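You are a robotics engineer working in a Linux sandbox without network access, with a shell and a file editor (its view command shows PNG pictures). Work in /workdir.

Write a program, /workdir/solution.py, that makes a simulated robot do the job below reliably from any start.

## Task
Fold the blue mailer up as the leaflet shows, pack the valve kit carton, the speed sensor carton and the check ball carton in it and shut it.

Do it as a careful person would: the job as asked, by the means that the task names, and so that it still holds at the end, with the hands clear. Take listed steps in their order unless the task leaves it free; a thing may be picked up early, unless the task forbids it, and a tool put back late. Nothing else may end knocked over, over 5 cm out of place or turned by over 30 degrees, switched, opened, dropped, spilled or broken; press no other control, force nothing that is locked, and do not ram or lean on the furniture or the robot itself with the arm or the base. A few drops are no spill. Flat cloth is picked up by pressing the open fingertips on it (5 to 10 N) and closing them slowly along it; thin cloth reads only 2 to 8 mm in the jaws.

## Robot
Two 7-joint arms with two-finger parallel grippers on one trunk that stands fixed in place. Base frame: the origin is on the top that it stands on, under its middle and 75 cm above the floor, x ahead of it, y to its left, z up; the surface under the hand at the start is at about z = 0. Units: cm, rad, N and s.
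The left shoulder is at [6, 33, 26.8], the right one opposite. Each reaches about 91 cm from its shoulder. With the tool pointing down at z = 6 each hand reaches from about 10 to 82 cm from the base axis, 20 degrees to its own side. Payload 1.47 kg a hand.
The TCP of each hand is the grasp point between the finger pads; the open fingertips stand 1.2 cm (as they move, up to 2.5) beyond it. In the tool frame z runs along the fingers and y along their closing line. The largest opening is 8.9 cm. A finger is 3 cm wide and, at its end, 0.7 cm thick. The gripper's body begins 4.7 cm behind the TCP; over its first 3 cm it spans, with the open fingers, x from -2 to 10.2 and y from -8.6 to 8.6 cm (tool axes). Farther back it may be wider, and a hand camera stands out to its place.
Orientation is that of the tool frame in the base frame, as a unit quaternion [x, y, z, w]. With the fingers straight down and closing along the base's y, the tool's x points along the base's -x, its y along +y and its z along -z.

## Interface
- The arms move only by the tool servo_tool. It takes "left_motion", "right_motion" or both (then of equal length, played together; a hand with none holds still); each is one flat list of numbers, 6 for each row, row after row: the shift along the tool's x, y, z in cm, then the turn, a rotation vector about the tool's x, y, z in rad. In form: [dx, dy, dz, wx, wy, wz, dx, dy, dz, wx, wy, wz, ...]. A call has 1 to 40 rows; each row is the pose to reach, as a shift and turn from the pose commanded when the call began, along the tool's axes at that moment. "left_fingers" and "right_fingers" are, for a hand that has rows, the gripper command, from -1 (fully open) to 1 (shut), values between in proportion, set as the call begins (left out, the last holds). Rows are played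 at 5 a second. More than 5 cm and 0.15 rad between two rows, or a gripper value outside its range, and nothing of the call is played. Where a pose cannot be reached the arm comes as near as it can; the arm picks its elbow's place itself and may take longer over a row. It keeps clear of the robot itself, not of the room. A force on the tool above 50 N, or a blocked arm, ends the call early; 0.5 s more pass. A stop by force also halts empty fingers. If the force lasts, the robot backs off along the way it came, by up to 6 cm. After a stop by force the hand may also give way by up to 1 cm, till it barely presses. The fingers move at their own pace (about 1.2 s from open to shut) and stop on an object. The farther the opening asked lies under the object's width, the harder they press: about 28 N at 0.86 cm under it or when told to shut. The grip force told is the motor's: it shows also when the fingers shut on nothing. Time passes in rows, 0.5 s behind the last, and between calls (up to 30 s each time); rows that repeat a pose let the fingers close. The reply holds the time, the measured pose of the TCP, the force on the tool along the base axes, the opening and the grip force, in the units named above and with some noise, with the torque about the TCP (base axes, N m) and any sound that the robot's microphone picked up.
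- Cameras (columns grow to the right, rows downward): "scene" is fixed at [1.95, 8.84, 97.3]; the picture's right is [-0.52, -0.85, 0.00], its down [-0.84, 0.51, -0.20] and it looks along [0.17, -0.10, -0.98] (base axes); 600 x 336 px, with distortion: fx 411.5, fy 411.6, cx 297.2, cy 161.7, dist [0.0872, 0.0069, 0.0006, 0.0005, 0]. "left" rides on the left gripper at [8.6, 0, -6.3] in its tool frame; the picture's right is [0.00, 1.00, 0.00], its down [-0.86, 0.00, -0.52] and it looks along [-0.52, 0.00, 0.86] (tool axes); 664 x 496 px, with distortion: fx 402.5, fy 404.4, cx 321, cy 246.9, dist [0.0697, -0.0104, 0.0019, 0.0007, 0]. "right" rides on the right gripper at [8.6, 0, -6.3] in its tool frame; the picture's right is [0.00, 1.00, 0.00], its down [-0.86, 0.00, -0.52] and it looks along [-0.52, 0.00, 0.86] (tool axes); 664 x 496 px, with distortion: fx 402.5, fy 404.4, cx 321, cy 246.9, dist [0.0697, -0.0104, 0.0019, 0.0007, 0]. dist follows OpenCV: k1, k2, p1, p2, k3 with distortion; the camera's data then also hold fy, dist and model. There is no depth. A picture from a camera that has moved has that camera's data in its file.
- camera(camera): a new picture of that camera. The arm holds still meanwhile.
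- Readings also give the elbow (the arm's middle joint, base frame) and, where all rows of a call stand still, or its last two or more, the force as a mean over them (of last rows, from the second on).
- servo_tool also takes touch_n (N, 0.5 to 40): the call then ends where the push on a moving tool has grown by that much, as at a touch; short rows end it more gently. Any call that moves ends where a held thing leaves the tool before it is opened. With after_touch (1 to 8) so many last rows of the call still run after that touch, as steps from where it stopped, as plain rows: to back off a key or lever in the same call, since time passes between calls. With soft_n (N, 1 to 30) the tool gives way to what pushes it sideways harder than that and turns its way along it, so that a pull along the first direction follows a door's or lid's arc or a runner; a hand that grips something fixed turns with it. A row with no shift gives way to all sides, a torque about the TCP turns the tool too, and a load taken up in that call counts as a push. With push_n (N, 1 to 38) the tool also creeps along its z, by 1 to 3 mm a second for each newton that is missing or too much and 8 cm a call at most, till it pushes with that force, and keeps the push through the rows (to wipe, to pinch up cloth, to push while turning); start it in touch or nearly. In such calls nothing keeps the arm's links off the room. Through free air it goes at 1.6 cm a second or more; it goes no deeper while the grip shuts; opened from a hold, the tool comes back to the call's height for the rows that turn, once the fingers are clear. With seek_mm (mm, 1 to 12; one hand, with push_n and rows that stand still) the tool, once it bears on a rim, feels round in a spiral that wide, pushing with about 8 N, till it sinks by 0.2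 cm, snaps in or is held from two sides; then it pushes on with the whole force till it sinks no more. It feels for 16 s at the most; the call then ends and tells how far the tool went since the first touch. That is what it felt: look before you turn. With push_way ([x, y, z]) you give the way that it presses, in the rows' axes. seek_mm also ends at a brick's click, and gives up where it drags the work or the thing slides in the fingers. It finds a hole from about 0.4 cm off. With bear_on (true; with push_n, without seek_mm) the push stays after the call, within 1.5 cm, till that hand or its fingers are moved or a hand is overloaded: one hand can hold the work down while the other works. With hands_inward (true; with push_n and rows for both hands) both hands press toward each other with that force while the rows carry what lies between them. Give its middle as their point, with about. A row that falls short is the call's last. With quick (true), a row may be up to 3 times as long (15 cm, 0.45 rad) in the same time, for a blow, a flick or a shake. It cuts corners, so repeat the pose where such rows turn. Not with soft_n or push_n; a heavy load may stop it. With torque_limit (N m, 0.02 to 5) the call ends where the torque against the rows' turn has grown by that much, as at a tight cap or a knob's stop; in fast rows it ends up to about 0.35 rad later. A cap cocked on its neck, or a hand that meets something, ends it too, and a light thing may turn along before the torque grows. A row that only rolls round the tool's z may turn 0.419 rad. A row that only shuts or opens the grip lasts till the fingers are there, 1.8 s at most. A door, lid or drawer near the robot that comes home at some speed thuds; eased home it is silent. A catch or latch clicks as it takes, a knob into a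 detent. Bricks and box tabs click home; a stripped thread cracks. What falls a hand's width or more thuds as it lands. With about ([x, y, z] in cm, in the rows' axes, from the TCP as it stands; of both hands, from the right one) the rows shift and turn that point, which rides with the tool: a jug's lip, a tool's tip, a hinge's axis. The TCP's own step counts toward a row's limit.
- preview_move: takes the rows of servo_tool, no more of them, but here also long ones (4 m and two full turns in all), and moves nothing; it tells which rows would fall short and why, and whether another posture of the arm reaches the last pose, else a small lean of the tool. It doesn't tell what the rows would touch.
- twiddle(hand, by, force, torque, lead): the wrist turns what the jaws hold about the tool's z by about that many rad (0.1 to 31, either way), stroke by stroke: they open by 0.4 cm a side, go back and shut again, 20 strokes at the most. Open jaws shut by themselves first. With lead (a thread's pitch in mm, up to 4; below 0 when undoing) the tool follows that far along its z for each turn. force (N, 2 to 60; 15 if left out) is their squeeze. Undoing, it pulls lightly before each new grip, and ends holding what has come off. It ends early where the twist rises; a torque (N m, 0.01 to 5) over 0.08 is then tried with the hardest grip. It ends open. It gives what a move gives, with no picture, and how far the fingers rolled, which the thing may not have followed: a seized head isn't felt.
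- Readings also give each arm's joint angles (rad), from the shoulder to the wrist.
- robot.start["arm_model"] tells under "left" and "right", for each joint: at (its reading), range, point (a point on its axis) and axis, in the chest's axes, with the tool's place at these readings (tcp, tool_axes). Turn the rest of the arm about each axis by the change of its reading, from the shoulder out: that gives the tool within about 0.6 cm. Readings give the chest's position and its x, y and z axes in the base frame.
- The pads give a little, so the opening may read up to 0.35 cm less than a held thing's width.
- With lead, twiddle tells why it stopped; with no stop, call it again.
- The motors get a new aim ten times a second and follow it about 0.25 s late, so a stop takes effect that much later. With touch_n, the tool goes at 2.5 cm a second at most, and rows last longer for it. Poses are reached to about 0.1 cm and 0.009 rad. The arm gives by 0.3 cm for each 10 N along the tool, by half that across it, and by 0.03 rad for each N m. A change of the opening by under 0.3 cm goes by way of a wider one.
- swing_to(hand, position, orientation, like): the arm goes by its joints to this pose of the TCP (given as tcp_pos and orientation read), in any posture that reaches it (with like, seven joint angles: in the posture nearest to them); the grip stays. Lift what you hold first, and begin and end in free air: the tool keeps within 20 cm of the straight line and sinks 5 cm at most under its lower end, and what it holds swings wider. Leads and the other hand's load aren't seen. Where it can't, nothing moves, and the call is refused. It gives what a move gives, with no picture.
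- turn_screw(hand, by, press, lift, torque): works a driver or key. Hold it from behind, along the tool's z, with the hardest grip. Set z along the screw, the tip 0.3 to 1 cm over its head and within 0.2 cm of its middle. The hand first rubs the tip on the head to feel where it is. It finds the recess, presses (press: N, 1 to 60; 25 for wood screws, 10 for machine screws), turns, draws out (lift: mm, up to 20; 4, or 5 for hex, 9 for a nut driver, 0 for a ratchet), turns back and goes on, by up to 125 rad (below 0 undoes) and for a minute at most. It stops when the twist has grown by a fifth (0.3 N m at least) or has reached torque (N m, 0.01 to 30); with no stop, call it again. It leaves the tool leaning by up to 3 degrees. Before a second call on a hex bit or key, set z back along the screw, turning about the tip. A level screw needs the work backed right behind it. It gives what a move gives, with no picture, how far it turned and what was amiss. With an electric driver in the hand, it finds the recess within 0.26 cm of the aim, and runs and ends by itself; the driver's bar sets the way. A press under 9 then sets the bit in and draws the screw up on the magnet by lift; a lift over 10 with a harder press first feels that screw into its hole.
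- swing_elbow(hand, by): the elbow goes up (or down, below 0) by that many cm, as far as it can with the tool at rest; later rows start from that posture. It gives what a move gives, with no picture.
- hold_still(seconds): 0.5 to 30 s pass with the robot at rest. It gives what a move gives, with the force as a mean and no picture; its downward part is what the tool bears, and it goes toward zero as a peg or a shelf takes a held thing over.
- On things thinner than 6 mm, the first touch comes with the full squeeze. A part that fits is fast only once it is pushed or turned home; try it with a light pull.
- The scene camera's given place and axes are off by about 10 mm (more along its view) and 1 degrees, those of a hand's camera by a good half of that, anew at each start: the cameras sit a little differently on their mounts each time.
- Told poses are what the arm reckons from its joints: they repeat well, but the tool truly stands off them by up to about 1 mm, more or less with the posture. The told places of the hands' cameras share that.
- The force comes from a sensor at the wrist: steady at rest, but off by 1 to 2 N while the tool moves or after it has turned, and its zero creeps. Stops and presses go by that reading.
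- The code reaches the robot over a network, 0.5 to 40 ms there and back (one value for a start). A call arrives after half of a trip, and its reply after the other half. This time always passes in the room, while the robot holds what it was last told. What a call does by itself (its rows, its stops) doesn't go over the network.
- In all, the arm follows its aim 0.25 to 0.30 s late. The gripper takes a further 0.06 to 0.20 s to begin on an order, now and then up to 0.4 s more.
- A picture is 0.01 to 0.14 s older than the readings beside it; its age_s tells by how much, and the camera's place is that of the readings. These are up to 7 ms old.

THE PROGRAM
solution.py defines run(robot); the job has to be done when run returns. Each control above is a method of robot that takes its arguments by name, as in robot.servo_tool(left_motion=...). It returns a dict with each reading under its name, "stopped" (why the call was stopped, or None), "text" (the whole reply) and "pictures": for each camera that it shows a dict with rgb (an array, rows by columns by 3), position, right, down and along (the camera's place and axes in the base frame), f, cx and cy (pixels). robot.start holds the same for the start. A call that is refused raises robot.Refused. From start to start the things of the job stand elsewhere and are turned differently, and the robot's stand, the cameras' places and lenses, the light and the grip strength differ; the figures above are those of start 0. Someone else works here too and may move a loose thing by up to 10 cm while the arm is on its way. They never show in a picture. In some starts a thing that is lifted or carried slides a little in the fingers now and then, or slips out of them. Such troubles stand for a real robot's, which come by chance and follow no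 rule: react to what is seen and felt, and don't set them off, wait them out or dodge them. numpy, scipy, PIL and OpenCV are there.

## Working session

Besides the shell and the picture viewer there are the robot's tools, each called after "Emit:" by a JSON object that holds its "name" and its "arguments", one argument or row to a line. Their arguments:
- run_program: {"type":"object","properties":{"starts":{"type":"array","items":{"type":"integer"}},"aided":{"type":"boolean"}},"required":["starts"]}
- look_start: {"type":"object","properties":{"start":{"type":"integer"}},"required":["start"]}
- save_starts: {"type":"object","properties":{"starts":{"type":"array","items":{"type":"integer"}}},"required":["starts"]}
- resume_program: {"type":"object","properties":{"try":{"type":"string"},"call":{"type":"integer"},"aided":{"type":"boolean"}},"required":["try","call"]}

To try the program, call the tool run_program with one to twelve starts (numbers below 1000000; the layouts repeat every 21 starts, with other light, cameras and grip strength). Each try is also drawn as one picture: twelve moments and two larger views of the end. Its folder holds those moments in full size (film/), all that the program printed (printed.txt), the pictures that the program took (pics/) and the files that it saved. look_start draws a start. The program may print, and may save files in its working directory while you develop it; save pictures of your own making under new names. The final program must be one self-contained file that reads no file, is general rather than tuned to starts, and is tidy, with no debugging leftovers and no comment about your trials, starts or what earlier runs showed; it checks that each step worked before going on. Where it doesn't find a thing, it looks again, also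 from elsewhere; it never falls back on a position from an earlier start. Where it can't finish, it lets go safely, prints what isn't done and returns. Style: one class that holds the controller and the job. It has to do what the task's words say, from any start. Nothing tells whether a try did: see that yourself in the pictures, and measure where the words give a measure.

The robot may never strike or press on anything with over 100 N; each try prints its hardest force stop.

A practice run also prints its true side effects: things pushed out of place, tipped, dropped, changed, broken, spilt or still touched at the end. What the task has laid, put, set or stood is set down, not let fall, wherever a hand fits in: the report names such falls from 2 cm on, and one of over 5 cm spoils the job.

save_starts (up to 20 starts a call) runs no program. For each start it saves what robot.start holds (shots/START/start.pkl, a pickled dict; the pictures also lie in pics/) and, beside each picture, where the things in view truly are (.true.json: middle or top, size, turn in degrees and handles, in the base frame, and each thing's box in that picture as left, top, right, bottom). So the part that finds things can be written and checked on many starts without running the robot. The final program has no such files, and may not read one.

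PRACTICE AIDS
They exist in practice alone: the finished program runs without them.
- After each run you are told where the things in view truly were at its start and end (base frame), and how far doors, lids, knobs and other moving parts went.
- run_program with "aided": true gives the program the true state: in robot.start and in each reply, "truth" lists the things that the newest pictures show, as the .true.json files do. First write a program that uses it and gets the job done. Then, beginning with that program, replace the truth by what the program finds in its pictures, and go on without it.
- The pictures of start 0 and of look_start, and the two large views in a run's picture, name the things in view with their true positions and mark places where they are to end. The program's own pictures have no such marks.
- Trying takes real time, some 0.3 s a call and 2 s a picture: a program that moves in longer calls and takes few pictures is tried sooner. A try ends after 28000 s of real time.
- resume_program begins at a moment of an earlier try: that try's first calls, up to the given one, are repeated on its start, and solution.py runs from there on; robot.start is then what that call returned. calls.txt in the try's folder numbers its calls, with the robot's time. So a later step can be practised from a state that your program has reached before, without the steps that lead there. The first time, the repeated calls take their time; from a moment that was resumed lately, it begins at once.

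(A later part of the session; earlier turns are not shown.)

View /workdir/tmp/m.png

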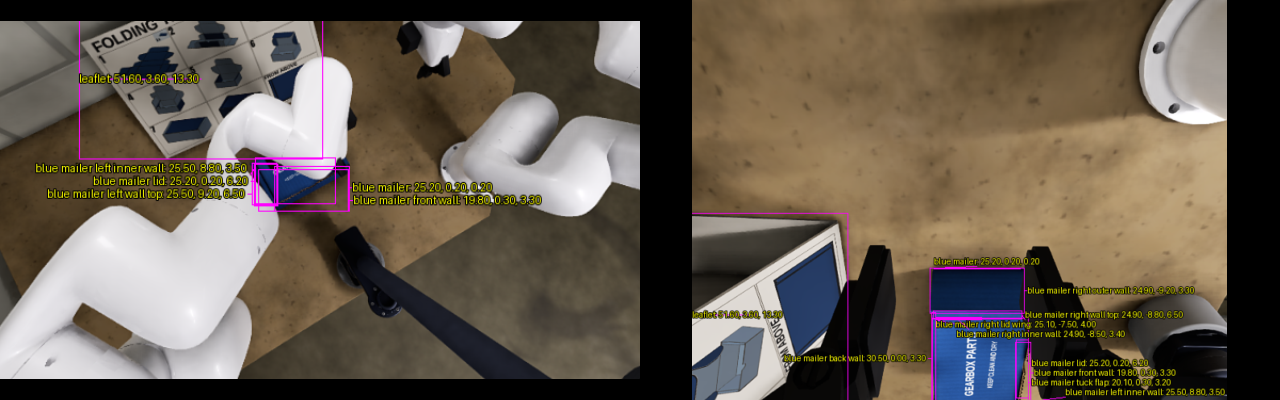

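```bash
cd /workdir; ls; wc -l dev/*.py; cat dev/lib0.py
```

```text
__pycache__
dev
pics
runs
shots
solution.py
start0
tmp
   29 dev/kin.py
  524 dev/lib0.py
   22 dev/m.py
   23 dev/rect.py
   23 dev/top.py
  621 total
import numpy as np, cv2, time
from scipy.spatial.transform import Rotation as Rot, Slerp
np.set_printoptions(precision=2, suppress=True, linewidth=200)
def rz(a): return Rot.from_euler('z', a, degrees=True).as_matrix()
def ry(a): return Rot.from_euler('y', a, degrees=True).as_matrix()
def rx(a): return Rot.from_euler('x', a, degrees=True).as_matrix()
def V(*a): return np.array(a, float)
def tool(cam, tilt=0., toward=0.):
    """fingers down, camera side towards azimuth cam; the body leans by tilt towards azimuth toward"""
    return rz(toward) @ ry(tilt) @ rz(-toward) @ rz(cam) @ np.diag([1., -1., -1.])
def tipz(gap):
    return 1.2 - 4.204 + np.sqrt(5.5**2 - (3.5465 - (8.89 - gap) / 2)**2)
def fcmd(gap): return 1 - 2 * gap / 8.89
_log = open('log.txt', 'w')
_print = print
def print(*a): _print(*a, file=_log, flush=True)
class B:
    loud = 0
    def __init__(s, robot):
        s.r = robot; s.last = robot.start; s.cmd = {}; s.T = {}; s.n = 0
        for h in ('left', 'right'): s.cmd[h] = s.pose(h)
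        s.take(s.last)
    def take(s, r):
        t = r.get('truth')
        if t:
            if isinstance(t, dict): t = t['things']
            for x in t: s.T[x['name'].replace('blue mailer ', '')] = x
            s.new = [x['name'].replace('blue mailer ', '') for x in t]
        if 'blue mailer' in s.T:
            m = s.T['blue mailer']; s.c = V(*m['centre'][:2], 0); s.yaw = m['yaw'] + 90; s.M = rz(s.yaw)
    def W(s, p, R=None):
        q = s.c + s.M @ np.array(p, float)
        return q if R is None else (q, s.M @ R)
    def tip(s, p, R, off=(0, 0, 2.44)):
        q, R = s.W(p, R); return q - R @ np.array(off, float), R
    def look(s, cam='scene'):
        r = s.r.camera(camera=cam); s.n += 1; s.take(r); s.fine()
        m = s.T['blue mailer']
        print(' [%d %s]' % (s.n, cam), m['centre'], m['yaw'], m['tilt'], s.angles())
    def pose(s, h):
        return np.array(s.last[h + '_tcp_pos'], float), Rot.from_quat(s.last[h + '_orientation']).as_matrix()
    def rows(s, h, poses):
        p0, R0 = s.cmd[h]
        return [float(v) for p, R in poses for v in np.r_[R0.T @ (p - p0), Rot.from_matrix(R0.T @ R).as_rotvec()]]
    def line(s, a, b, step=3., turn=.12, n=None):
        w = Rot.from_matrix(a[1].T @ b[1]).as_rotvec()
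        n = n or max(1, int(np.ceil(max(np.linalg.norm(b[0] - a[0]) / step, np.linalg.norm(w) / turn))))
        return [(a[0] + (b[0] - a[0]) * k / n, a[1] @ Rot.from_rotvec(w * k / n).as_matrix()) for k in range(1, n + 1)]
    def path(s, h, way, step=3.):
        ps = [s.cmd[h]]
        for w in way: ps += s.line(ps[-1], w, step)
        return ps[1:]
    def play(s, paths, fingers={}, tag='', **kw):
        n = max(len(p) for p in paths.values())
        paths = {h: p + [p[-1]] * (n - len(p)) for h, p in paths.items()}
        for i in range(0, n, 40):
            a = {h + '_motion': s.rows(h, p[i:i + 40]) for h, p in paths.items()}
            for h, f in fingers.items(): a[h + '_fingers'] = float(f)
            s.last = s.r.servo_tool(**a, **kw); s.n += 1
            for h, p in paths.items():
                s.cmd[h] = p[i:i + 40][-1]
                if s.last['stopped'] or 'push_n' in kw: s.cmd[h] = s.pose(h)
            if s.last['stopped']: break
        for h in (paths if tag or s.loud else []):
            p, R = s.pose(h)
            t = s.M.T @ (p + R @ V(0, 0, tipz(s.last[h + '_finger_gap'])) - s.c)
            print(s.n, tag, h[0], 'tip', t, 'err', s.M.T @ (p - paths[h][-1][0]), 'F', s.M.T @ V(*s.last[h + '_ft_force']), 'gap', s.last[h + '_finger_gap'], (s.last['stopped'] or '')[:70].replace('the force on the tool changed by as much as','TOUCH'))
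        for l in s.last['text'].split('\n'):
            if not l.startswith(('stop', 't:', 'left_', 'right_', 'chest', 'left joints', 'right joints', 'truth')): print('    >', l[:300])
        if 'out of reach' in s.last['text'] and not getattr(s, 'lax', 0): s.J(); s.look(); raise SystemExit
        return s.last
    def go(s, h, *way, step=3., f=None, **kw):
        return s.play({h: s.path(h, way, step)}, {} if f is None else {h: f}, **kw)
    def by(s, h, d, **kw):
        return s.go(h, (s.cmd[h][0] + s.M @ np.array(d, float), s.cmd[h][1]), **kw)
    def grip(s, h, f, n=1):
        return s.play({h: [s.cmd[h]] * n}, {h: f})
    def swing(s, h, pose, like=None):
        p, R = pose
        kw = {} if like is None else {'like': [float(v) for v in like]}
        s.last = s.r.swing_to(hand=h, position=[float(v) for v in p], orientation=[float(v) for v in Rot.from_matrix(R).as_quat()], **kw); s.n += 1
        s.cmd[h] = s.pose(h)
        print(s.n, 'swing', h, s.cmd[h][0] - p, s.last['stopped'], s.last[h+'_joint angles'])
    def press(s, h, n, **kw):
        return s.play({h: [s.cmd[h]] * 8}, push_n=n, bear_on=True, push_way=[float(v) for v in s.cmd[h][1].T @ V(0, 0, -1)], tag='press', **kw)
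    def fine(s):
        P = {'left lid wing': (16.78, 8.2), 'tuck flap': (22.16, 0), 'lid': (11.7, 0), 'back wall': (5.4, 0), 'right lid wing': (16.78, -8.2), 'left outer wall': (0, 9.3), 'right outer wall': (0, -9.3), 'front wall': (-5.4, 0),
             'left back ear': (8.62, 9), 'right back ear': (8.62, -9), 'left inner wall': (0, 16.32), 'right inner wall': (0, -16.32)}
        a = [(0, 0)]; q = [s.T['blue mailer']['centre'][:2]]
        for n in s.new:
            if n in P and abs(s.T[n]['pivot'][2] - .2) < .11 and np.linalg.norm(s.W([*P[n], 0])[:2] - s.T[n]['pivot'][:2]) < .5: a.append(P[n]); q.append(s.T[n]['pivot'][:2])
        a = np.array(a) @ [1, 1j]; q = np.array(q) @ [1, 1j]
        if len(a) > 3:
            z = np.vdot(a - a.mean(), q - q.mean()); z /= abs(z); c = q.mean() - z * a.mean()
            s.c = V(c.real, c.imag, 0); s.yaw = np.degrees(np.angle(z)); s.M = rz(s.yaw)
    def home(s):
        s.go('left', (V(30, 22, 30), s.cmd['left'][1]), f=1)
        s.go('right', (V(30, -22, 30), s.cmd['right'][1]), f=1)
        s.swing('left', (V(30, 22, 28), tool(0)), like=[0.5, -0.5, 0, 2.3, 0, 1.3, 0])
        s.swing('right', (V(30, -22, 28), tool(0)), like=[0.5, -0.5, 0, 2.3, 0, 1.3, 0])
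    def shift(s, h, c, yaw, step=1., **kw):
        p, R = s.cmd[h]; M = rz(yaw)
        return s.go(h, (V(*c, 0) + M @ s.M.T @ (p - s.c), M @ s.M.T @ R), step=step, **kw)
    def sync(s, h):
        if np.linalg.norm(s.cmd[h][0] - s.pose(h)[0]) > .15: s.cmd[h] = s.pose(h)
    def F(s, h): return s.M.T @ V(*s.last[h + '_ft_force'])
    def T_(s, h, *way, step=2., off=(0, 0, 2.44), **kw):
        return s.go(h, *[s.tip(p, R, off) for p, R in way], step=step, **kw)
    def turn(s, h, cam):
        p, R = s.cmd[h]; x = R.T @ s.M @ rz(cam)[:, 0]; a = np.arctan2(x[1], x[0]); j = s.last[h + '_joint angles'][6]
        a = min((a, a - 2 * np.pi, a + 2 * np.pi), key=lambda t: abs(j + (t if h == 'right' else -t)))
        n = int(abs(a) / .4) + 1
        s.play({h: [(p, R @ rz(np.degrees(a * k / n))) for k in range(1, n + 1)]}, tag='turn') if abs(a) < 3 else [s.play({h: [(p, s.cmd[h][1] @ rz(np.degrees(a / 2 * k / (n // 2 + 1)))) for k in range(1, n // 2 + 2)]}, tag='turn') for _ in (0, 1)]
    def pre(s, h, *way, step=1.):
        ps = s.path(h, [s.tip(p, R) for p, R in way], step)
        while len(ps) > 40: step *= 1.3; ps = s.path(h, [s.tip(p, R) for p, R in way], step)
        r = s.r.preview_move(**{h + '_motion': s.rows(h, ps)}); s.n += 1
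        t = r['text']; import re; m = re.search(r'rows? (\d+)', t)
        if m: p, R = ps[int(m.group(1)) - 1]; print(s.n, 'pre', h[0], s.M.T @ (p + R[:, 2] * 2.44 - s.c), t[:260].replace('\n', ' '))
        else: print(s.n, 'pre', h[0], t[:100].replace('\n', ' '))
    def J(s): print('   J', V(*s.last['left_joint angles']), V(*s.last['right_joint angles']))
    def hold(s, h, p, R, gap=0, via=10, N=12):
        o = (0, 0, tipz(gap))
        s.go(h, s.tip([p[0], p[1], via], R, o), s.tip([p[0], p[1], 1.8], R, o), f=fcmd(gap))
        s.by(h, [0, 0, -2], touch_n=3, step=.4)
        s.press(h, N)
    def up(s, h, z=6):
        s.cmd[h] = s.pose(h); q = (s.cmd[h][0] + V(0, 0, z), s.cmd[h][1])
        if s.go(h, q)['stopped']: s.go(h, q)
    def bite(s, h, edge, out, L, R, half=1.5, top=80, pre=.7, via=8):
        out = V(*out, 0); e = V(*edge, 0) + out * (half + .7)
        s.go(h, s.tip(e + V(0, 0, via), R), s.tip(e + V(0, 0, .9), R), f=1)
        s.by(h, [0, 0, -2], touch_n=2, step=.3)
        s.by(h, -2 * out, touch_n=2.5, step=.2)
        p0, R0 = s.cmd[h]
        def at(d, z): return p0 + s.M @ (out * d + V(0, 0, z)), R0
        def arc(a): a = np.radians(a); return at((L - pre) * np.cos(a) - L, (L - pre) * np.sin(a))
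        s.play({h: [arc(0)] * 2}, tag='pre')
        s.play({h: [arc(a) for a in (2, 5, 9, 13, 17, 21, 25, 29, 33)]}, tag='bite'); s.look()
        s.play({h: [at(-.4, 3), at(.8, 3), at(.8, 1.5), at(.8, .15), at(.4, .15)]}); s.look()
        def arc(a): a = np.radians(a); return at(L * (np.cos(a) - 1) + .15 * np.sin(a), max(.15, L * np.sin(a) - 1.3 + .5 * min(a, 1)))
        s.play({h: [arc(a) for a in np.arange(10, top + 1, 5)]}, tag='bite2'); s.look()
    def nip(s, h, edge, out, L, R, gap=8.89, pre=.6, via=8, top=40):
        """pad of the outer finger lifts an edge; returns at(d, z) for that pad's tip"""
        out = V(*out, 0); o = V(0, np.sign((s.M @ out) @ (s.M @ R)[:, 1]) * gap / 2, tipz(gap)); e = V(*edge, 0) + out * .7
        s.go(h, s.tip(e + V(0, 0, via), R, o), s.tip(e + V(0, 0, .9), R, o), f=fcmd(gap))
        s.by(h, [0, 0, -2], touch_n=2, step=.3)
        s.by(h, -2 * out, touch_n=2.5, step=.2)
        p0, R0 = s.cmd[h]; print('edge found at', s.M.T @ (p0 + R0 @ o - s.c))
        def at(d, z): return p0 + s.M @ (out * d + V(0, 0, z)), R0
        def arc(a): a = np.radians(a); return at((L - pre) * np.cos(a) - L, (L - pre) * np.sin(a))
        s.play({h: [arc(0)] * 2}, tag='pre')
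        s.play({h: [arc(a) for a in (2, 5, 9, 13, 17, 21, 25, 29, 33)]}, tag='bite'); s.look()
        s.play({h: [at(-.4, 3), at(.8, 3), at(.8, 1.5), at(.8, .15), at(.4, .15)]})
        def arc(a): a = np.radians(a); return at(L * (np.cos(a) - 1) + .15 * np.sin(a), max(.15, L * np.sin(a) - 1.3 + .5 * min(a, 1)))
        s.play({h: [arc(a) for a in np.arange(10, top + 1, 5)]}, tag='bite2'); s.look()
        return at
    def park(s, h, name, xy, cam=None):
        t = s.T[name + ' carton']; a = (t['yaw'] + 90) % 180 - 90
        R = tool(a); p = V(*t['centre'][:2], 2.8); up = V(0, 0, 8)
        s.go(h, (p + up, R), (p, R), f=fcmd(6.5), step=2.5)
        s.grip(h, fcmd(t['size'][1] - .6), 4)
        q = V(*xy, 2.85); R2 = tool(0)
        s.go(h, (p + up, R), (q + up, R2), (q, R2), step=2)
        s.grip(h, fcmd(6.5), 3); s.go(h, (q + 2 * up, R2))
    def carry(s, c, yaw):
        R = {'left': tool(90), 'right': tool(-90)}; S = {'left': 1, 'right': -1}
        s.play({h: [*s.path(h, [s.tip([24.2, S[h] * 10.3, 12], R[h]), s.tip([24.2, S[h] * 10.3, 1], R[h])])] for h in R}, {'left': 1, 'right': 1})
        s.play({h: s.path(h, [s.tip([24.2, S[h] * 10.3, .12], R[h])], .3) for h in R})
        s.play({h: s.path(h, [s.tip([24.2, S[h] * 9.05, .12], R[h])], .3) for h in R}, tag='squeeze')
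        c0, y0 = s.c.copy(), s.yaw; P = {h: [] for h in R}
        n = int(np.linalg.norm(V(*c, 0) - c0) + abs(yaw - y0) / 2 + 2)
        for k in range(1, n + 1):
            s.c = c0 + (V(*c, 0) - c0) * k / n; s.yaw = y0 + (yaw - y0) * k / n; s.M = rz(s.yaw)
            for h in R: P[h].append(s.tip([24.2, S[h] * 9.05, .12], R[h]))
        s.play(P, tag='carry')
        s.play({h: s.path(h, [s.tip([24.2, S[h] * 10.3, .2], R[h]), s.tip([24.2, S[h] * 10.3, 10], R[h])]) for h in R})
    def ratchet(s, h, edge, out, L, R, gap=8.89, pre=.6, via=8, top=88):
        """pad of the outer finger lifts an edge in two goes; returns at(d, z) for that pad's tip"""
        out = V(*out, 0); o = V(0, np.sign((s.M @ out) @ (s.M @ R)[:, 1]) * gap / 2, tipz(gap)); e = V(*edge, 0) + out * .7
        s.go(h, s.tip(e + V(0, 0, via), R, o), s.tip(e + V(0, 0, .9), R, o), f=fcmd(gap))
        s.by(h, [0, 0, -2], touch_n=2, step=.3)
        z0 = s.cmd[h][0][2]
        for rho, angles in ((0, (2, 5, 9, 13, 17, 21, 25, 29, 33)), (7, (9, 12, 16, 20, 25, 30, 36, 42, 48, 54, 60, 67, 74, 81, 88))):
            s.by(h, -2 * out, touch_n=2.5, step=.2)
            p0, R0 = s.cmd[h]; p0 = V(*p0[:2], z0); print('edge found at', s.M.T @ (p0 + R0 @ o - s.c))
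            def at(d, z): return p0 + s.M @ (out * d + V(0, 0, z)), R0
            def arc(a):
                r = L - pre * np.interp(a, [25, 60], [1, .3]); t = np.radians(a); t0 = np.radians(rho)
                return at(r * np.cos(t) - L * np.cos(t0), max(0, r * np.sin(min(t, 1.0)) - L * np.sin(t0)))
            s.play({h: [arc(rho)] * 2}, tag='pre')
            s.play({h: [arc(a) for a in angles if a <= top]}, tag='bite'); s.look()
            if rho == 0: s.play({h: [at(-.4, 3), at(.6, 3), at(.6, 1.5), at(.6, .3), at(.6, 0)]}); s.look()
        return at
    def push(s, h, n, way, rows=6, **kw):
        return s.play({h: [s.cmd[h]] * rows}, push_n=n, push_way=[float(v) for v in s.cmd[h][1].T @ s.M @ V(*way)], tag='push', **kw)
    def lift(s, h, edge, out, L, R, N=6, via=8, top=88, half=1.5):
        out = V(*out, 0); e = V(*edge, 0) + out * (half + .6)
        s.go(h, s.tip(e + V(0, 0, via), R), s.tip(e + V(0, 0, .9), R), f=1)
        s.by(h, [0, 0, -2], touch_n=2, step=.3)
        home = s.cmd[h]
        for rho, angles in ((0, (2, 5, 9, 13, 17, 21, 25, 29, 33)), (7, (9, 12, 16, 20, 25, 30, 36, 42, 48, 54, 60, 67, 74, 81, 88))):
            if rho == 0:
                s.push(h, N, -out)
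                p0, R0 = s.cmd[h]; pre = N / 15; p0 = p0 + s.M @ out * 0; s.cmd[h] = (p0 - s.M @ out * pre, R0)
            def at(d, z): return p0 + s.M @ (out * d + V(0, 0, z)), R0
            def arc(a):
                r = L - pre * np.interp(a, [25, 60], [1, .3]); t = np.radians(a); t0 = np.radians(rho)
                return at(r * np.cos(t) - L * np.cos(t0), max(0, r * np.sin(min(t, 1.0)) - L * np.sin(t0)))
            if rho: s.play({h: [arc(rho)] * 2}, tag='pre')
            s.play({h: [arc(a) for a in angles if a <= top]}, tag='bite'); s.look()
            if rho == 0: s.play({h: [at(-.4, 3), at(.6, 3), at(.6, 1.5), at(.6, .3), at(.6, 0)]}, tag='down'); s.look()
    def angles(s):
        o = []; s.old = getattr(s, 'old', {})
        for n in s.new:
            if 'now' in s.T[n] and abs(s.T[n]['now'] - s.old.get(n, 0)) > 1.5:
                s.old[n] = s.T[n]['now']; o.append('%s %.0f' % (n.replace('left ', 'L').replace('right ', 'R').replace(' wall', '').replace('tuck ', '').replace('lid w', 'w'), s.old[n]))
        return ', '.join(o)
    def lift(s, h, edge, out, L, R, N=7, via=8, top=88, half=1.5):
        out = V(*out, 0); e = V(*edge, 0) + out * (half + .6)
        s.go(h, s.tip(e + V(0, 0, via), R), s.tip(e + V(0, 0, .9), R), f=1)
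< truncated lines 238-348 >
...='up', step=1); s.guard()
        if s.T[name]['centre'][2] < 5: raise SystemExit
        s.go(h, *[up(a) for a in range(50, 91, 5)], tag='up'); s.guard()
        s.go(h, *[over(a) for a in range(10, 51, 10)], tag='over'); s.guard()
        s.go(h, *[over(a) for a in range(60, 91, 10)], tag='over'); s.guard(); s.look(h)
        s.go(h, at(4.6, 6), at(4.4, 5.3), step=.5, tag='down'); s.guard(); s.look(h); s.J()
        s.go(h, at(4.3, 4.5), step=.5, tag='down'); s.guard()
        s.go(h, at(5.05, 4.5, 4.3), f=fcmd(4.3)); s.grip(h, fcmd(4.3), 2); s.guard()
        s.go(h, at(5.2, 2.6, 4.3), at(6, 1.5, 4.3), at(6.85, 1.2, 4.3), step=.5, tag='down'); s.guard(); s.look(h)
        s.go(h, at(8.5, 1.2, 1), f=1); s.play({h: [s.cmd[h]] * 5}, tag='shut'); s.guard(); s.look(h)
    def side(s, h, t0=21, g=2.8):
        sg = 1 if h == 'left' else -1
        R = tool(180, 6, 180)
        def at(w, z, g=g): return s.tip([0, sg * (w + g / 2), z], R, (0, 0, tipz(g)))
        def up(a): t = np.radians(a); return at(10 + 13 * np.cos(t) + .15 * np.sin(t), max(.6, 13 * np.sin(t) - np.interp(a, [30, 70], [1.5, 1.2])))
        def over(a, r=4.):
            t = np.radians(a); return at(10 - .68 * np.sin(t / 2) - r * np.sin(t) + .15 * np.cos(t), 6.5 + .68 * np.cos(t / 2) + r * np.cos(t) + .15 * np.sin(t))
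        z = 13 * np.sin(np.radians(t0)) - 1.3; w = 10 + 13 * np.cos(np.radians(t0))
        s.go(h, at(w + 1.5, z + 3), at(w + 1.5, z), f=fcmd(g))
        s.go(h, at(w + .2, z), *[up(a) for a in np.arange(t0 + 3, 91, 5)], up(90), tag='up', step=1); s.guard()
        s.go(h, *[over(a) for a in range(10, 91, 10)], tag='over'); s.guard()
        s.go(h, at(8.6, 7.2), at(8.6, 6.5), at(8.6, 6.5), step=.4, tag='strip'); s.guard(); s.look(h)
        s.go(h, at(7.6, 6.3), at(7.2, 5.5), step=.3, tag='down'); s.guard(); s.look(h)
        s.go(h, at(6.9, 4), step=.4, tag='down'); s.guard()
        s.go(h, at(7.1, 2.5), at(7.5, 1.2), step=.4, tag='down'); s.guard(); s.look(h)
        s.go(h, at(8.5, 1.2, 1), f=1); s.play({h: [s.cmd[h]] * 5}, tag='shut'); s.guard(); s.look(h)
    def take_ears(s, h, u=.4):
        sg = 1 if h == 'left' else -1
        R = tool(180, 6, 180)
        s.T_(h, ([u, 9 * sg, 9], R), ([u, 9 * sg, 1.7], R), f=fcmd(5)); s.grip(h, 1, 5); s.by(h, [0, 0, 0], tag='pinch'); s.guard()
        s.by(h, [0, 0, -1.3], step=.15, tag='down'); s.guard(); s.look(h)
    def on(s, h, *way, **kw):
        for k in range(3):
            if not s.go(h, *way, **kw)['stopped']: break
    def side(s, h, t0=21, g=5.8):
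        sg = 1 if h == 'left' else -1
        R = tool(180, 6, 180)
        def at(w, z, g=g): return s.tip([0, sg * (w + g / 2), z], R, (0, 0, tipz(g)))
        def up(a): t = np.radians(a); return at(10 + 13 * np.cos(t) + .15 * np.sin(t), max(.6, 13 * np.sin(t) - np.interp(a, [30, 70], [1.5, 1.2])))
        def over(a, r=4.6):
            t = np.radians(a); return at(10 - .68 * np.sin(t / 2) - r * np.sin(t) + .15 * np.cos(t), 6.5 + .68 * np.cos(t / 2) + r * np.cos(t) + .15 * np.sin(t))
        z = 13 * np.sin(np.radians(t0)) - 1.3; w = 10 + 13 * np.cos(np.radians(t0))
        s.go(h, at(w + 1.5, z + 3), at(w + 1.5, z), f=fcmd(g))
        s.go(h, at(w + .2, z), *[up(a) for a in np.arange(t0 + 3, 91, 5)], up(90), tag='up', step=1); s.guard()
        s.go(h, *[over(a) for a in range(10, 91, 10)], tag='over'); s.guard()
        s.go(h, at(4.6, 6), at(4.4, 5.3), at(4.3, 4.5), step=.5, tag='down'); s.guard(); s.look(h)
        s.go(h, at(5.05, 4.5, 4.3), f=fcmd(4.3)); s.grip(h, fcmd(4.3), 2); s.guard()
        s.on(h, at(5.2, 2.6, 4.3), step=.5); s.on(h, at(6, 1.5, 4.3), step=.5); s.on(h, at(6.85, 1.2, 4.3), step=.5, tag='down'); s.guard(); s.look(h)
        s.go(h, at(8.5, 1.2, 1), f=1); s.play({h: [s.cmd[h]] * 5}, tag='shut'); s.guard(); s.look(h)
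    def take_ears(s, h, u=.4):
        sg = 1 if h == 'left' else -1
        R = tool(180, 6, 180)
        s.T_(h, ([u, 9 * sg, 9], R), ([u, 9 * sg, 1.9], R), f=fcmd(5)); s.grip(h, 1, 5); s.by(h, [0, 0, 0], tag='pinch'); s.guard()
    def atw(s, h, w, z, g):
        sg = 1 if h == 'left' else -1
        return s.tip([0, sg * (w + g / 2), z], tool(180, 6, 180), (0, 0, tipz(g)))
    def plough(s, h, t0=21, g=5.8):
        at = lambda w, z: s.atw(h, w, z, g)
        def up(a): t = np.radians(a); return at(10 + 13 * np.cos(t) + .15 * np.sin(t), max(.6, 13 * np.sin(t) - np.interp(a, [30, 70], [1.5, 1.2])))
        z = 13 * np.sin(np.radians(t0)) - 1.3; w = 10 + 13 * np.cos(np.radians(t0))
        s.go(h, at(w + 1.5, z + 3), at(w + 1.5, z), f=fcmd(g))
        s.go(h, at(w + .2, z), *[up(a) for a in np.arange(t0 + 3, 91, 5)], up(90), tag='up', step=1); s.guard()
        if s.T[h + ' outer wall']['now'] < 70: raise SystemExit
    def tuck(s, h, g=5.8):
        at = lambda w, z, g=g: s.atw(h, w, z, g)
        def over(a, r=4.6):
            t = np.radians(a); return at(10 - .68 * np.sin(t / 2) - r * np.sin(t) + .15 * np.cos(t), 6.5 + .68 * np.cos(t / 2) + r * np.cos(t) + .15 * np.sin(t))
        s.go(h, *[over(a) for a in range(10, 91, 10)], tag='over'); s.guard()
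        s.go(h, at(4.6, 6), at(4.4, 5.3), at(4.3, 4.5), step=.5, tag='down'); s.guard(); s.look(h)
        s.go(h, at(5.05, 4.5, 4.3), f=fcmd(4.3)); s.grip(h, fcmd(4.3), 2); s.guard()
        s.on(h, at(5.2, 2.6, 4.3), step=.5); s.on(h, at(6, 1.5, 4.3), step=.5); s.on(h, at(6.85, 1.2, 4.3), step=.5, tag='down'); s.guard(); s.look(h)
        s.go(h, at(8.5, 1.2, 1), f=1); s.play({h: [s.cmd[h]] * 5}, tag='shut'); s.guard(); s.look(h)
    def pitch(s, h, a, u=-5.4):
        p, R = s.cmd[h]; o = s.W([u, 0, .15])
        def at(a):
            Q = s.M @ ry(a) @ s.M.T; return o + Q @ (p - o), Q @ R
        s.play({h: [at(t) for t in np.linspace(0, a, 6)[1:]]}, tag='pitch'); s.guard()
    def tuck(s, h, g=5.8):
        at = lambda w, z, g=g: s.atw(h, w, z, g)
        def over(a, r=4.6):
            t = np.radians(a); return at(10 - .68 * np.sin(t / 2) - r * np.sin(t) + .15 * np.cos(t), 6.5 + .68 * np.cos(t / 2) + r * np.cos(t) + .15 * np.sin(t))
        s.go(h, *[over(a) for a in range(10, 91, 10)], tag='over'); s.guard()
        s.go(h, at(4.6, 6), at(4.4, 5.3), at(4.3, 4.5), step=.5, tag='down'); s.guard(); s.look(h)
        s.go(h, at(5.05, 4.5, 4.3), f=fcmd(4.3)); s.grip(h, fcmd(4.3), 2); s.guard()
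        s.on(h, at(5.2, 2.6, 4.3), step=.5); s.on(h, at(6, 1.5, 4.3), step=.5); s.on(h, at(6.85, 1.2, 4.3), step=.5, tag='down'); s.guard(); s.look(h)
        s.go(h, at(8.5, 1.2, 1), f=1); s.play({h: [s.cmd[h]] * 5}, tag='shut'); s.guard(); s.look(h)
        s.grip(h, fcmd(3), 4); s.look()
        s.go(h, at(7.5, 8, 3)); s.grip(h, 1, 3); s.go(h, at(8.9, 7.2, 0)); s.by(h, [0,0,-1.5], touch_n=10, step=.2, tag='press'); s.by(h, [0,0,2]); s.look()
    def pack(s, h, xy, width, v, v2=None):
        R = tool(180, 8, 180); g = width + .8; o = V(0, 0, tipz(width))
        p = V(*xy, .6) - R @ o; up = V(0, 0, 12)
        s.go(h, (p + up, R), (p, R), f=fcmd(width + 2.5), step=2.5); s.play({h: [s.cmd[h]] * 4}, tag='down')
        s.grip(h, fcmd(width - .6), 5); s.go(h, (p + up, R), (p + up, R)); s.play({h: [s.cmd[h]] * 4}, tag='lifted')
        s.T_(h, ([.4, v * 5, 12], R), ([.4, v, 11], R), ([.4, v, 1.6], R), off=o); s.by(h, [0, 0, -1.2], touch_n=2, step=.3, tag='set')
        s.grip(h, fcmd(g), 3); s.by(h, [0, 0, 2.5], tag='free'); s.look()
        if v2 is not None:
            sg = np.sign(v2)
            s.T_(h, ([.4, v - sg * (width / 2 + 1.8), 3.4], R), f=1); s.grip(h, 1, 2)
            s.T_(h, ([.4, v - sg * (width / 2 + 1.8), .9], R), ([.4, v2 - sg * (width / 2 + .7), .9], R), ([.4, v2 - sg * (width / 2 + 1.2), 1.2], R), step=.5, tag='nudge')
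        s.T_(h, ([.4, v * .5, 11], R), ([-2, v * .5, 13], R)); s.look(h); s.J()
        s.T_(h, ([0, 28 * (1 if h == 'left' else -1), 14], R), step=3)
    def wing(s, h, H=6.5, g=5.):
        sg = 1 if h == 'left' else -1
        R = tool(90 * sg, 60, 90 * sg)
        def at(u, v, g=g): return s.tip([u + g / 2, sg * (v + .75), 12], R, (0, 0, tipz(g)))
        def arc(a, r=4.):
            t = np.radians(a); return at(H - r * np.sin(t) + .15 * np.cos(t) + .35 + .35 * np.clip(4 * np.cos(t), -1, 1), 8.2 + r * np.cos(t) + .15 * np.sin(t))
        s.go(h, s.tip([6, sg * 22, 16], tool(90 * sg)), at(H + 1.6, 16), at(H + 1.6, 12.2), f=fcmd(g)); s.J()
        s.go(h, *[arc(a) for a in range(0, 91, 10)], tag='wing'); s.guard()
        s.go(h, *[arc(a) for a in range(100, 131, 10)], at(H - .15 - g / 2, 4.8), tag='wing'); s.guard(); s.J()
        s.play({h: [at(H - .15 - .3, 4.8, .6)] * 6}, {h: 1}, tag='pinch'); s.guard(); s.look(h)
    def unwing(s, h, H=6.5, g=5.):
        sg = 1 if h == 'left' else -1
        s.grip(h, fcmd(g), 4); s.by(h, [-.5, sg * 3, 0]); s.by(h, [-1, sg * 8, 0]); s.go(h, s.tip([0, sg * 22, 16], tool(90 * sg))); s.guard()
    def flap(s, h, H=(6.35, 16.9), top=115):
        sg = 1 if h == 'left' else -1
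        R = tool(90 * sg)
        def arc(a, r=4.2):
            t = np.radians(a); return [H[0] - r * np.sin(t) + .15 * np.cos(t) + .7 * np.clip(4 * np.cos(t), -1, 1), 2 * sg, H[1] + r * np.cos(t) + .15 * np.sin(t)], R
        s.T_(h, ([-4, 8 * sg, 25], R), ([9, 2 * sg, 25], R), ([9, 2 * sg, 21], R), f=1, step=3)
        s.T_(h, *[arc(a) for a in np.linspace(0, top, 13)], tag='flap'); s.guard()
        s.T_(h, arc(90), arc(60), ([2, 2 * sg, 24], R)); s.guard()
    def shut(s, h, H=(5.99, 6.42)):
        sg = 1 if h == 'left' else -1
        def at(th, lam, g, psi=None, dA=None, back=0., up=0.):
            t, d = np.radians(th), np.radians(th - lam)
            if dA is None: dA = g * np.sin(d) + (g * np.cos(d) - .3) * np.tan(np.radians(psi - 90)) - .15
            r = 10.46 - dA; R = tool(90 * sg, lam, 180); l = np.radians(lam)
            A = V(H[0] - r * np.sin(t) + .15 * np.cos(t) + back, 0, H[1] + r * np.cos(t) + .15 * np.sin(t) + up)
            return s.tip(A - g / 2 * V(np.cos(l), 0, np.sin(l)), R, (0, 0, tipz(g)))
        s.go(h, at(-3, 0, 4.2, 98, back=.6, up=6), f=fcmd(4.2)); s.go(h, at(-3, 0, 4.2, 98, back=.6), step=1, tag='on'); s.guard()
        s.go(h, *[at(a, 0, 4.2, 100) for a in range(0, 36, 5)], tag='lid'); s.guard()
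        s.go(h, *[at(a, max(0, a - 45), 5.7, 105) for a in (35, 35, 40, 45, 50, 54)], f=fcmd(5.7), tag='lid'); s.guard()
        s.go(h, *[at(a, max(0, a - 45), 5.7, 105) for a in (57, 60, 63)], tag='lid'); s.guard()
        s.go(h, at(65, 16, 5.7, dA=3.5), at(67, 12, 5.7, dA=2.5), tag='slide', step=.7); s.guard()
        s.go(h, *[at(a, 12, 5.7, dA=2.8) for a in (72, 77, 82, 87)], tag='lid'); s.guard()
        s.by(h, [0, 0, -1.5], touch_n=6, step=.2, tag='home'); s.guard()
        s.by(h, [0, 0, 8], step=1); s.guard()
    def pack(s, h, name, v, v2=None):
        sg = 1 if h == 'left' else -1
        for k in range(4):
            s.look(h); t = s.T[name + ' carton']; width = t['size'][1]; a = (t['yaw'] + 90) % 180 + 90
            R = tool(180, 8, 180); R0 = tool(a, 8, a); g = width + .8; o = V(0, 0, tipz(width))
            p = V(*t['centre'][:2], .35) - R0 @ o; up = V(0, 0, 2.5)
            s.go(h, (p + 3 * up, R0), (p, R0), f=fcmd(width + 2.5), step=2.5)
            s.grip(h, fcmd(width - .6), 5)
            s.go(h, (p + up, R0), s.tip([.4, sg * 15, 2.8], R, o), s.tip([.4, sg * 15, 8], R, o), s.tip([.4, v, 8], R, o), s.tip([.4, v, 1.3], R, o), step=2.5, tag='carry')
            if s.last[h + '_finger_gap'] > width - .3: break
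            s.by(h, [0, 0, 8])
        s.by(h, [0, 0, -1.2], touch_n=2, step=.3, tag='set')
        s.grip(h, fcmd(g), 3); s.by(h, [0, 0, 2.5])
        if v2 is not None:
            sg = np.sign(v2)
            s.T_(h, ([.4, v - sg * (width / 2 + 1.8), 3.4], R), f=1); s.grip(h, 1, 2)
            s.T_(h, ([.4, v - sg * (width / 2 + 1.8), .9], R), ([.4, v2 - sg * (width / 2 + 1.25), .9], R), ([.4, v2 - sg * (width / 2 + 1.7), 1.2], R), step=.5)
        s.T_(h, ([.4, v * .5, 11], R), ([-2, v * .5, 13], R), ([-2, 18 * sg, 13], R), ([8, 28 * sg, 14], R), step=3)
    def flap(s, h, H=(6.35, 16.9), top=105, g=4.6):
        sg = 1 if h == 'left' else -1
        R = tool(90 * sg); o = (0, 0, tipz(g))
        def arc(a, r=3.8):
            t = np.radians(a); return [g / 2 + H[0] - r * np.sin(t) + .15 * np.cos(t) + .35 + .35 * np.clip(4 * np.cos(t), -1, 1), 0, H[1] + r * np.cos(t) + .15 * np.sin(t)], R
        s.T_(h, ([-4, 8 * sg, 25], R), ([10.5, 0, 25], R), ([10.5, 0, 20.8], R), f=fcmd(g), step=3, off=o)
        s.T_(h, *[arc(a) for a in np.linspace(0, top, 13)], tag='flap', off=o); s.guard()
    def shut(s, h, H=(5.8, 6.42), g0=4.6):
        sg = 1 if h == 'left' else -1
        def at(th, lam, g, psi=None, dA=None, back=0., up=0.):
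            t, d = np.radians(th), np.radians(th - lam)
            if dA is None: dA = g * np.sin(d) + (g * np.cos(d) - .3) * np.tan(np.radians(psi - 90)) - .15
            r = 10.46 - dA; R = tool(90 * sg, lam, 180); l = np.radians(lam)
            A = V(H[0] - r * np.sin(t) + .15 * np.cos(t) + back, 0, H[1] + r * np.cos(t) + .15 * np.sin(t) + up)
            return s.tip(A - g / 2 * V(np.cos(l), 0, np.sin(l)), R, (0, 0, tipz(g)))
        s.go(h, *[at(a, 0, g0, 104) for a in range(0, 16, 5)], tag='lid', step=1); s.guard()
        s.go(h, *[at(a, 0, g0, 104) for a in range(20, 36, 5)], tag='lid'); s.guard()
        s.go(h, *[at(a, max(0, a - 45), 5.7, 107) for a in (35, 35, 40, 45, 50, 54)], f=fcmd(5.7), tag='lid'); s.guard()
        s.go(h, *[at(a, max(0, a - 45), 5.7, 107) for a in (57, 60, 63)], tag='lid'); s.guard()
        s.go(h, at(65, 16, 5.7, dA=3.5), at(67, 12, 5.7, dA=2.5), tag='slide', step=.7); s.guard()
        s.go(h, *[at(a, 12, 5.7, dA=2.8) for a in (72, 77, 82, 87)], tag='lid'); s.guard()
        s.by(h, [0, 0, -1.5], touch_n=6, step=.2, tag='home'); s.guard()
        s.by(h, [0, 0, 8], step=1); s.guard()
    def shut(s, h, g0=4.6):
        sg = 1 if h == 'left' else -1
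        def at(th, lam, g, psi=None, dA=None):
            t, d = np.radians(th), np.radians(th - lam); H = (np.interp(th, [0, 20], [5.9, 5.35]), 6.45)
            if dA is None: dA = g * np.sin(d) + (g * np.cos(d) - .3) * np.tan(np.radians(psi - 90)) - .15
            r = 10.46 - dA; R = tool(90 * sg, lam, 180); l = np.radians(lam)
            A = V(H[0] - r * np.sin(t) + .15 * np.cos(t), 0, H[1] + r * np.cos(t) + .15 * np.sin(t))
            return s.tip(A - g / 2 * V(np.cos(l), 0, np.sin(l)), R, (0, 0, tipz(g)))
        s.go(h, *[at(a, 0, g0, 106) for a in range(5, 36, 5)], tag='lid', step=1); s.guard()
        s.go(h, *[at(a, max(0, a - 45), 5.7, 110) for a in (35, 35, 40, 45, 50, 54)], f=fcmd(5.7), tag='lid'); s.guard()
        s.go(h, *[at(a, max(0, a - 45), 5.7, 110) for a in (57, 60, 63)], tag='lid'); s.guard(); print(s.T['front wall']['centre'], s.T['lid']['centre'])
        for a, lam in ((67, 13), (72, 7), (80, 0), (86, -8)): s.on(h, at(a, lam, 5.7, dA=5.1), tag='lid', step=.5); s.guard()
        s.by(h, [0, 0, -1.5], touch_n=8, step=.2, tag='home'); s.guard()
        s.by(h, [0, 0, 8], step=1); s.guard()
```

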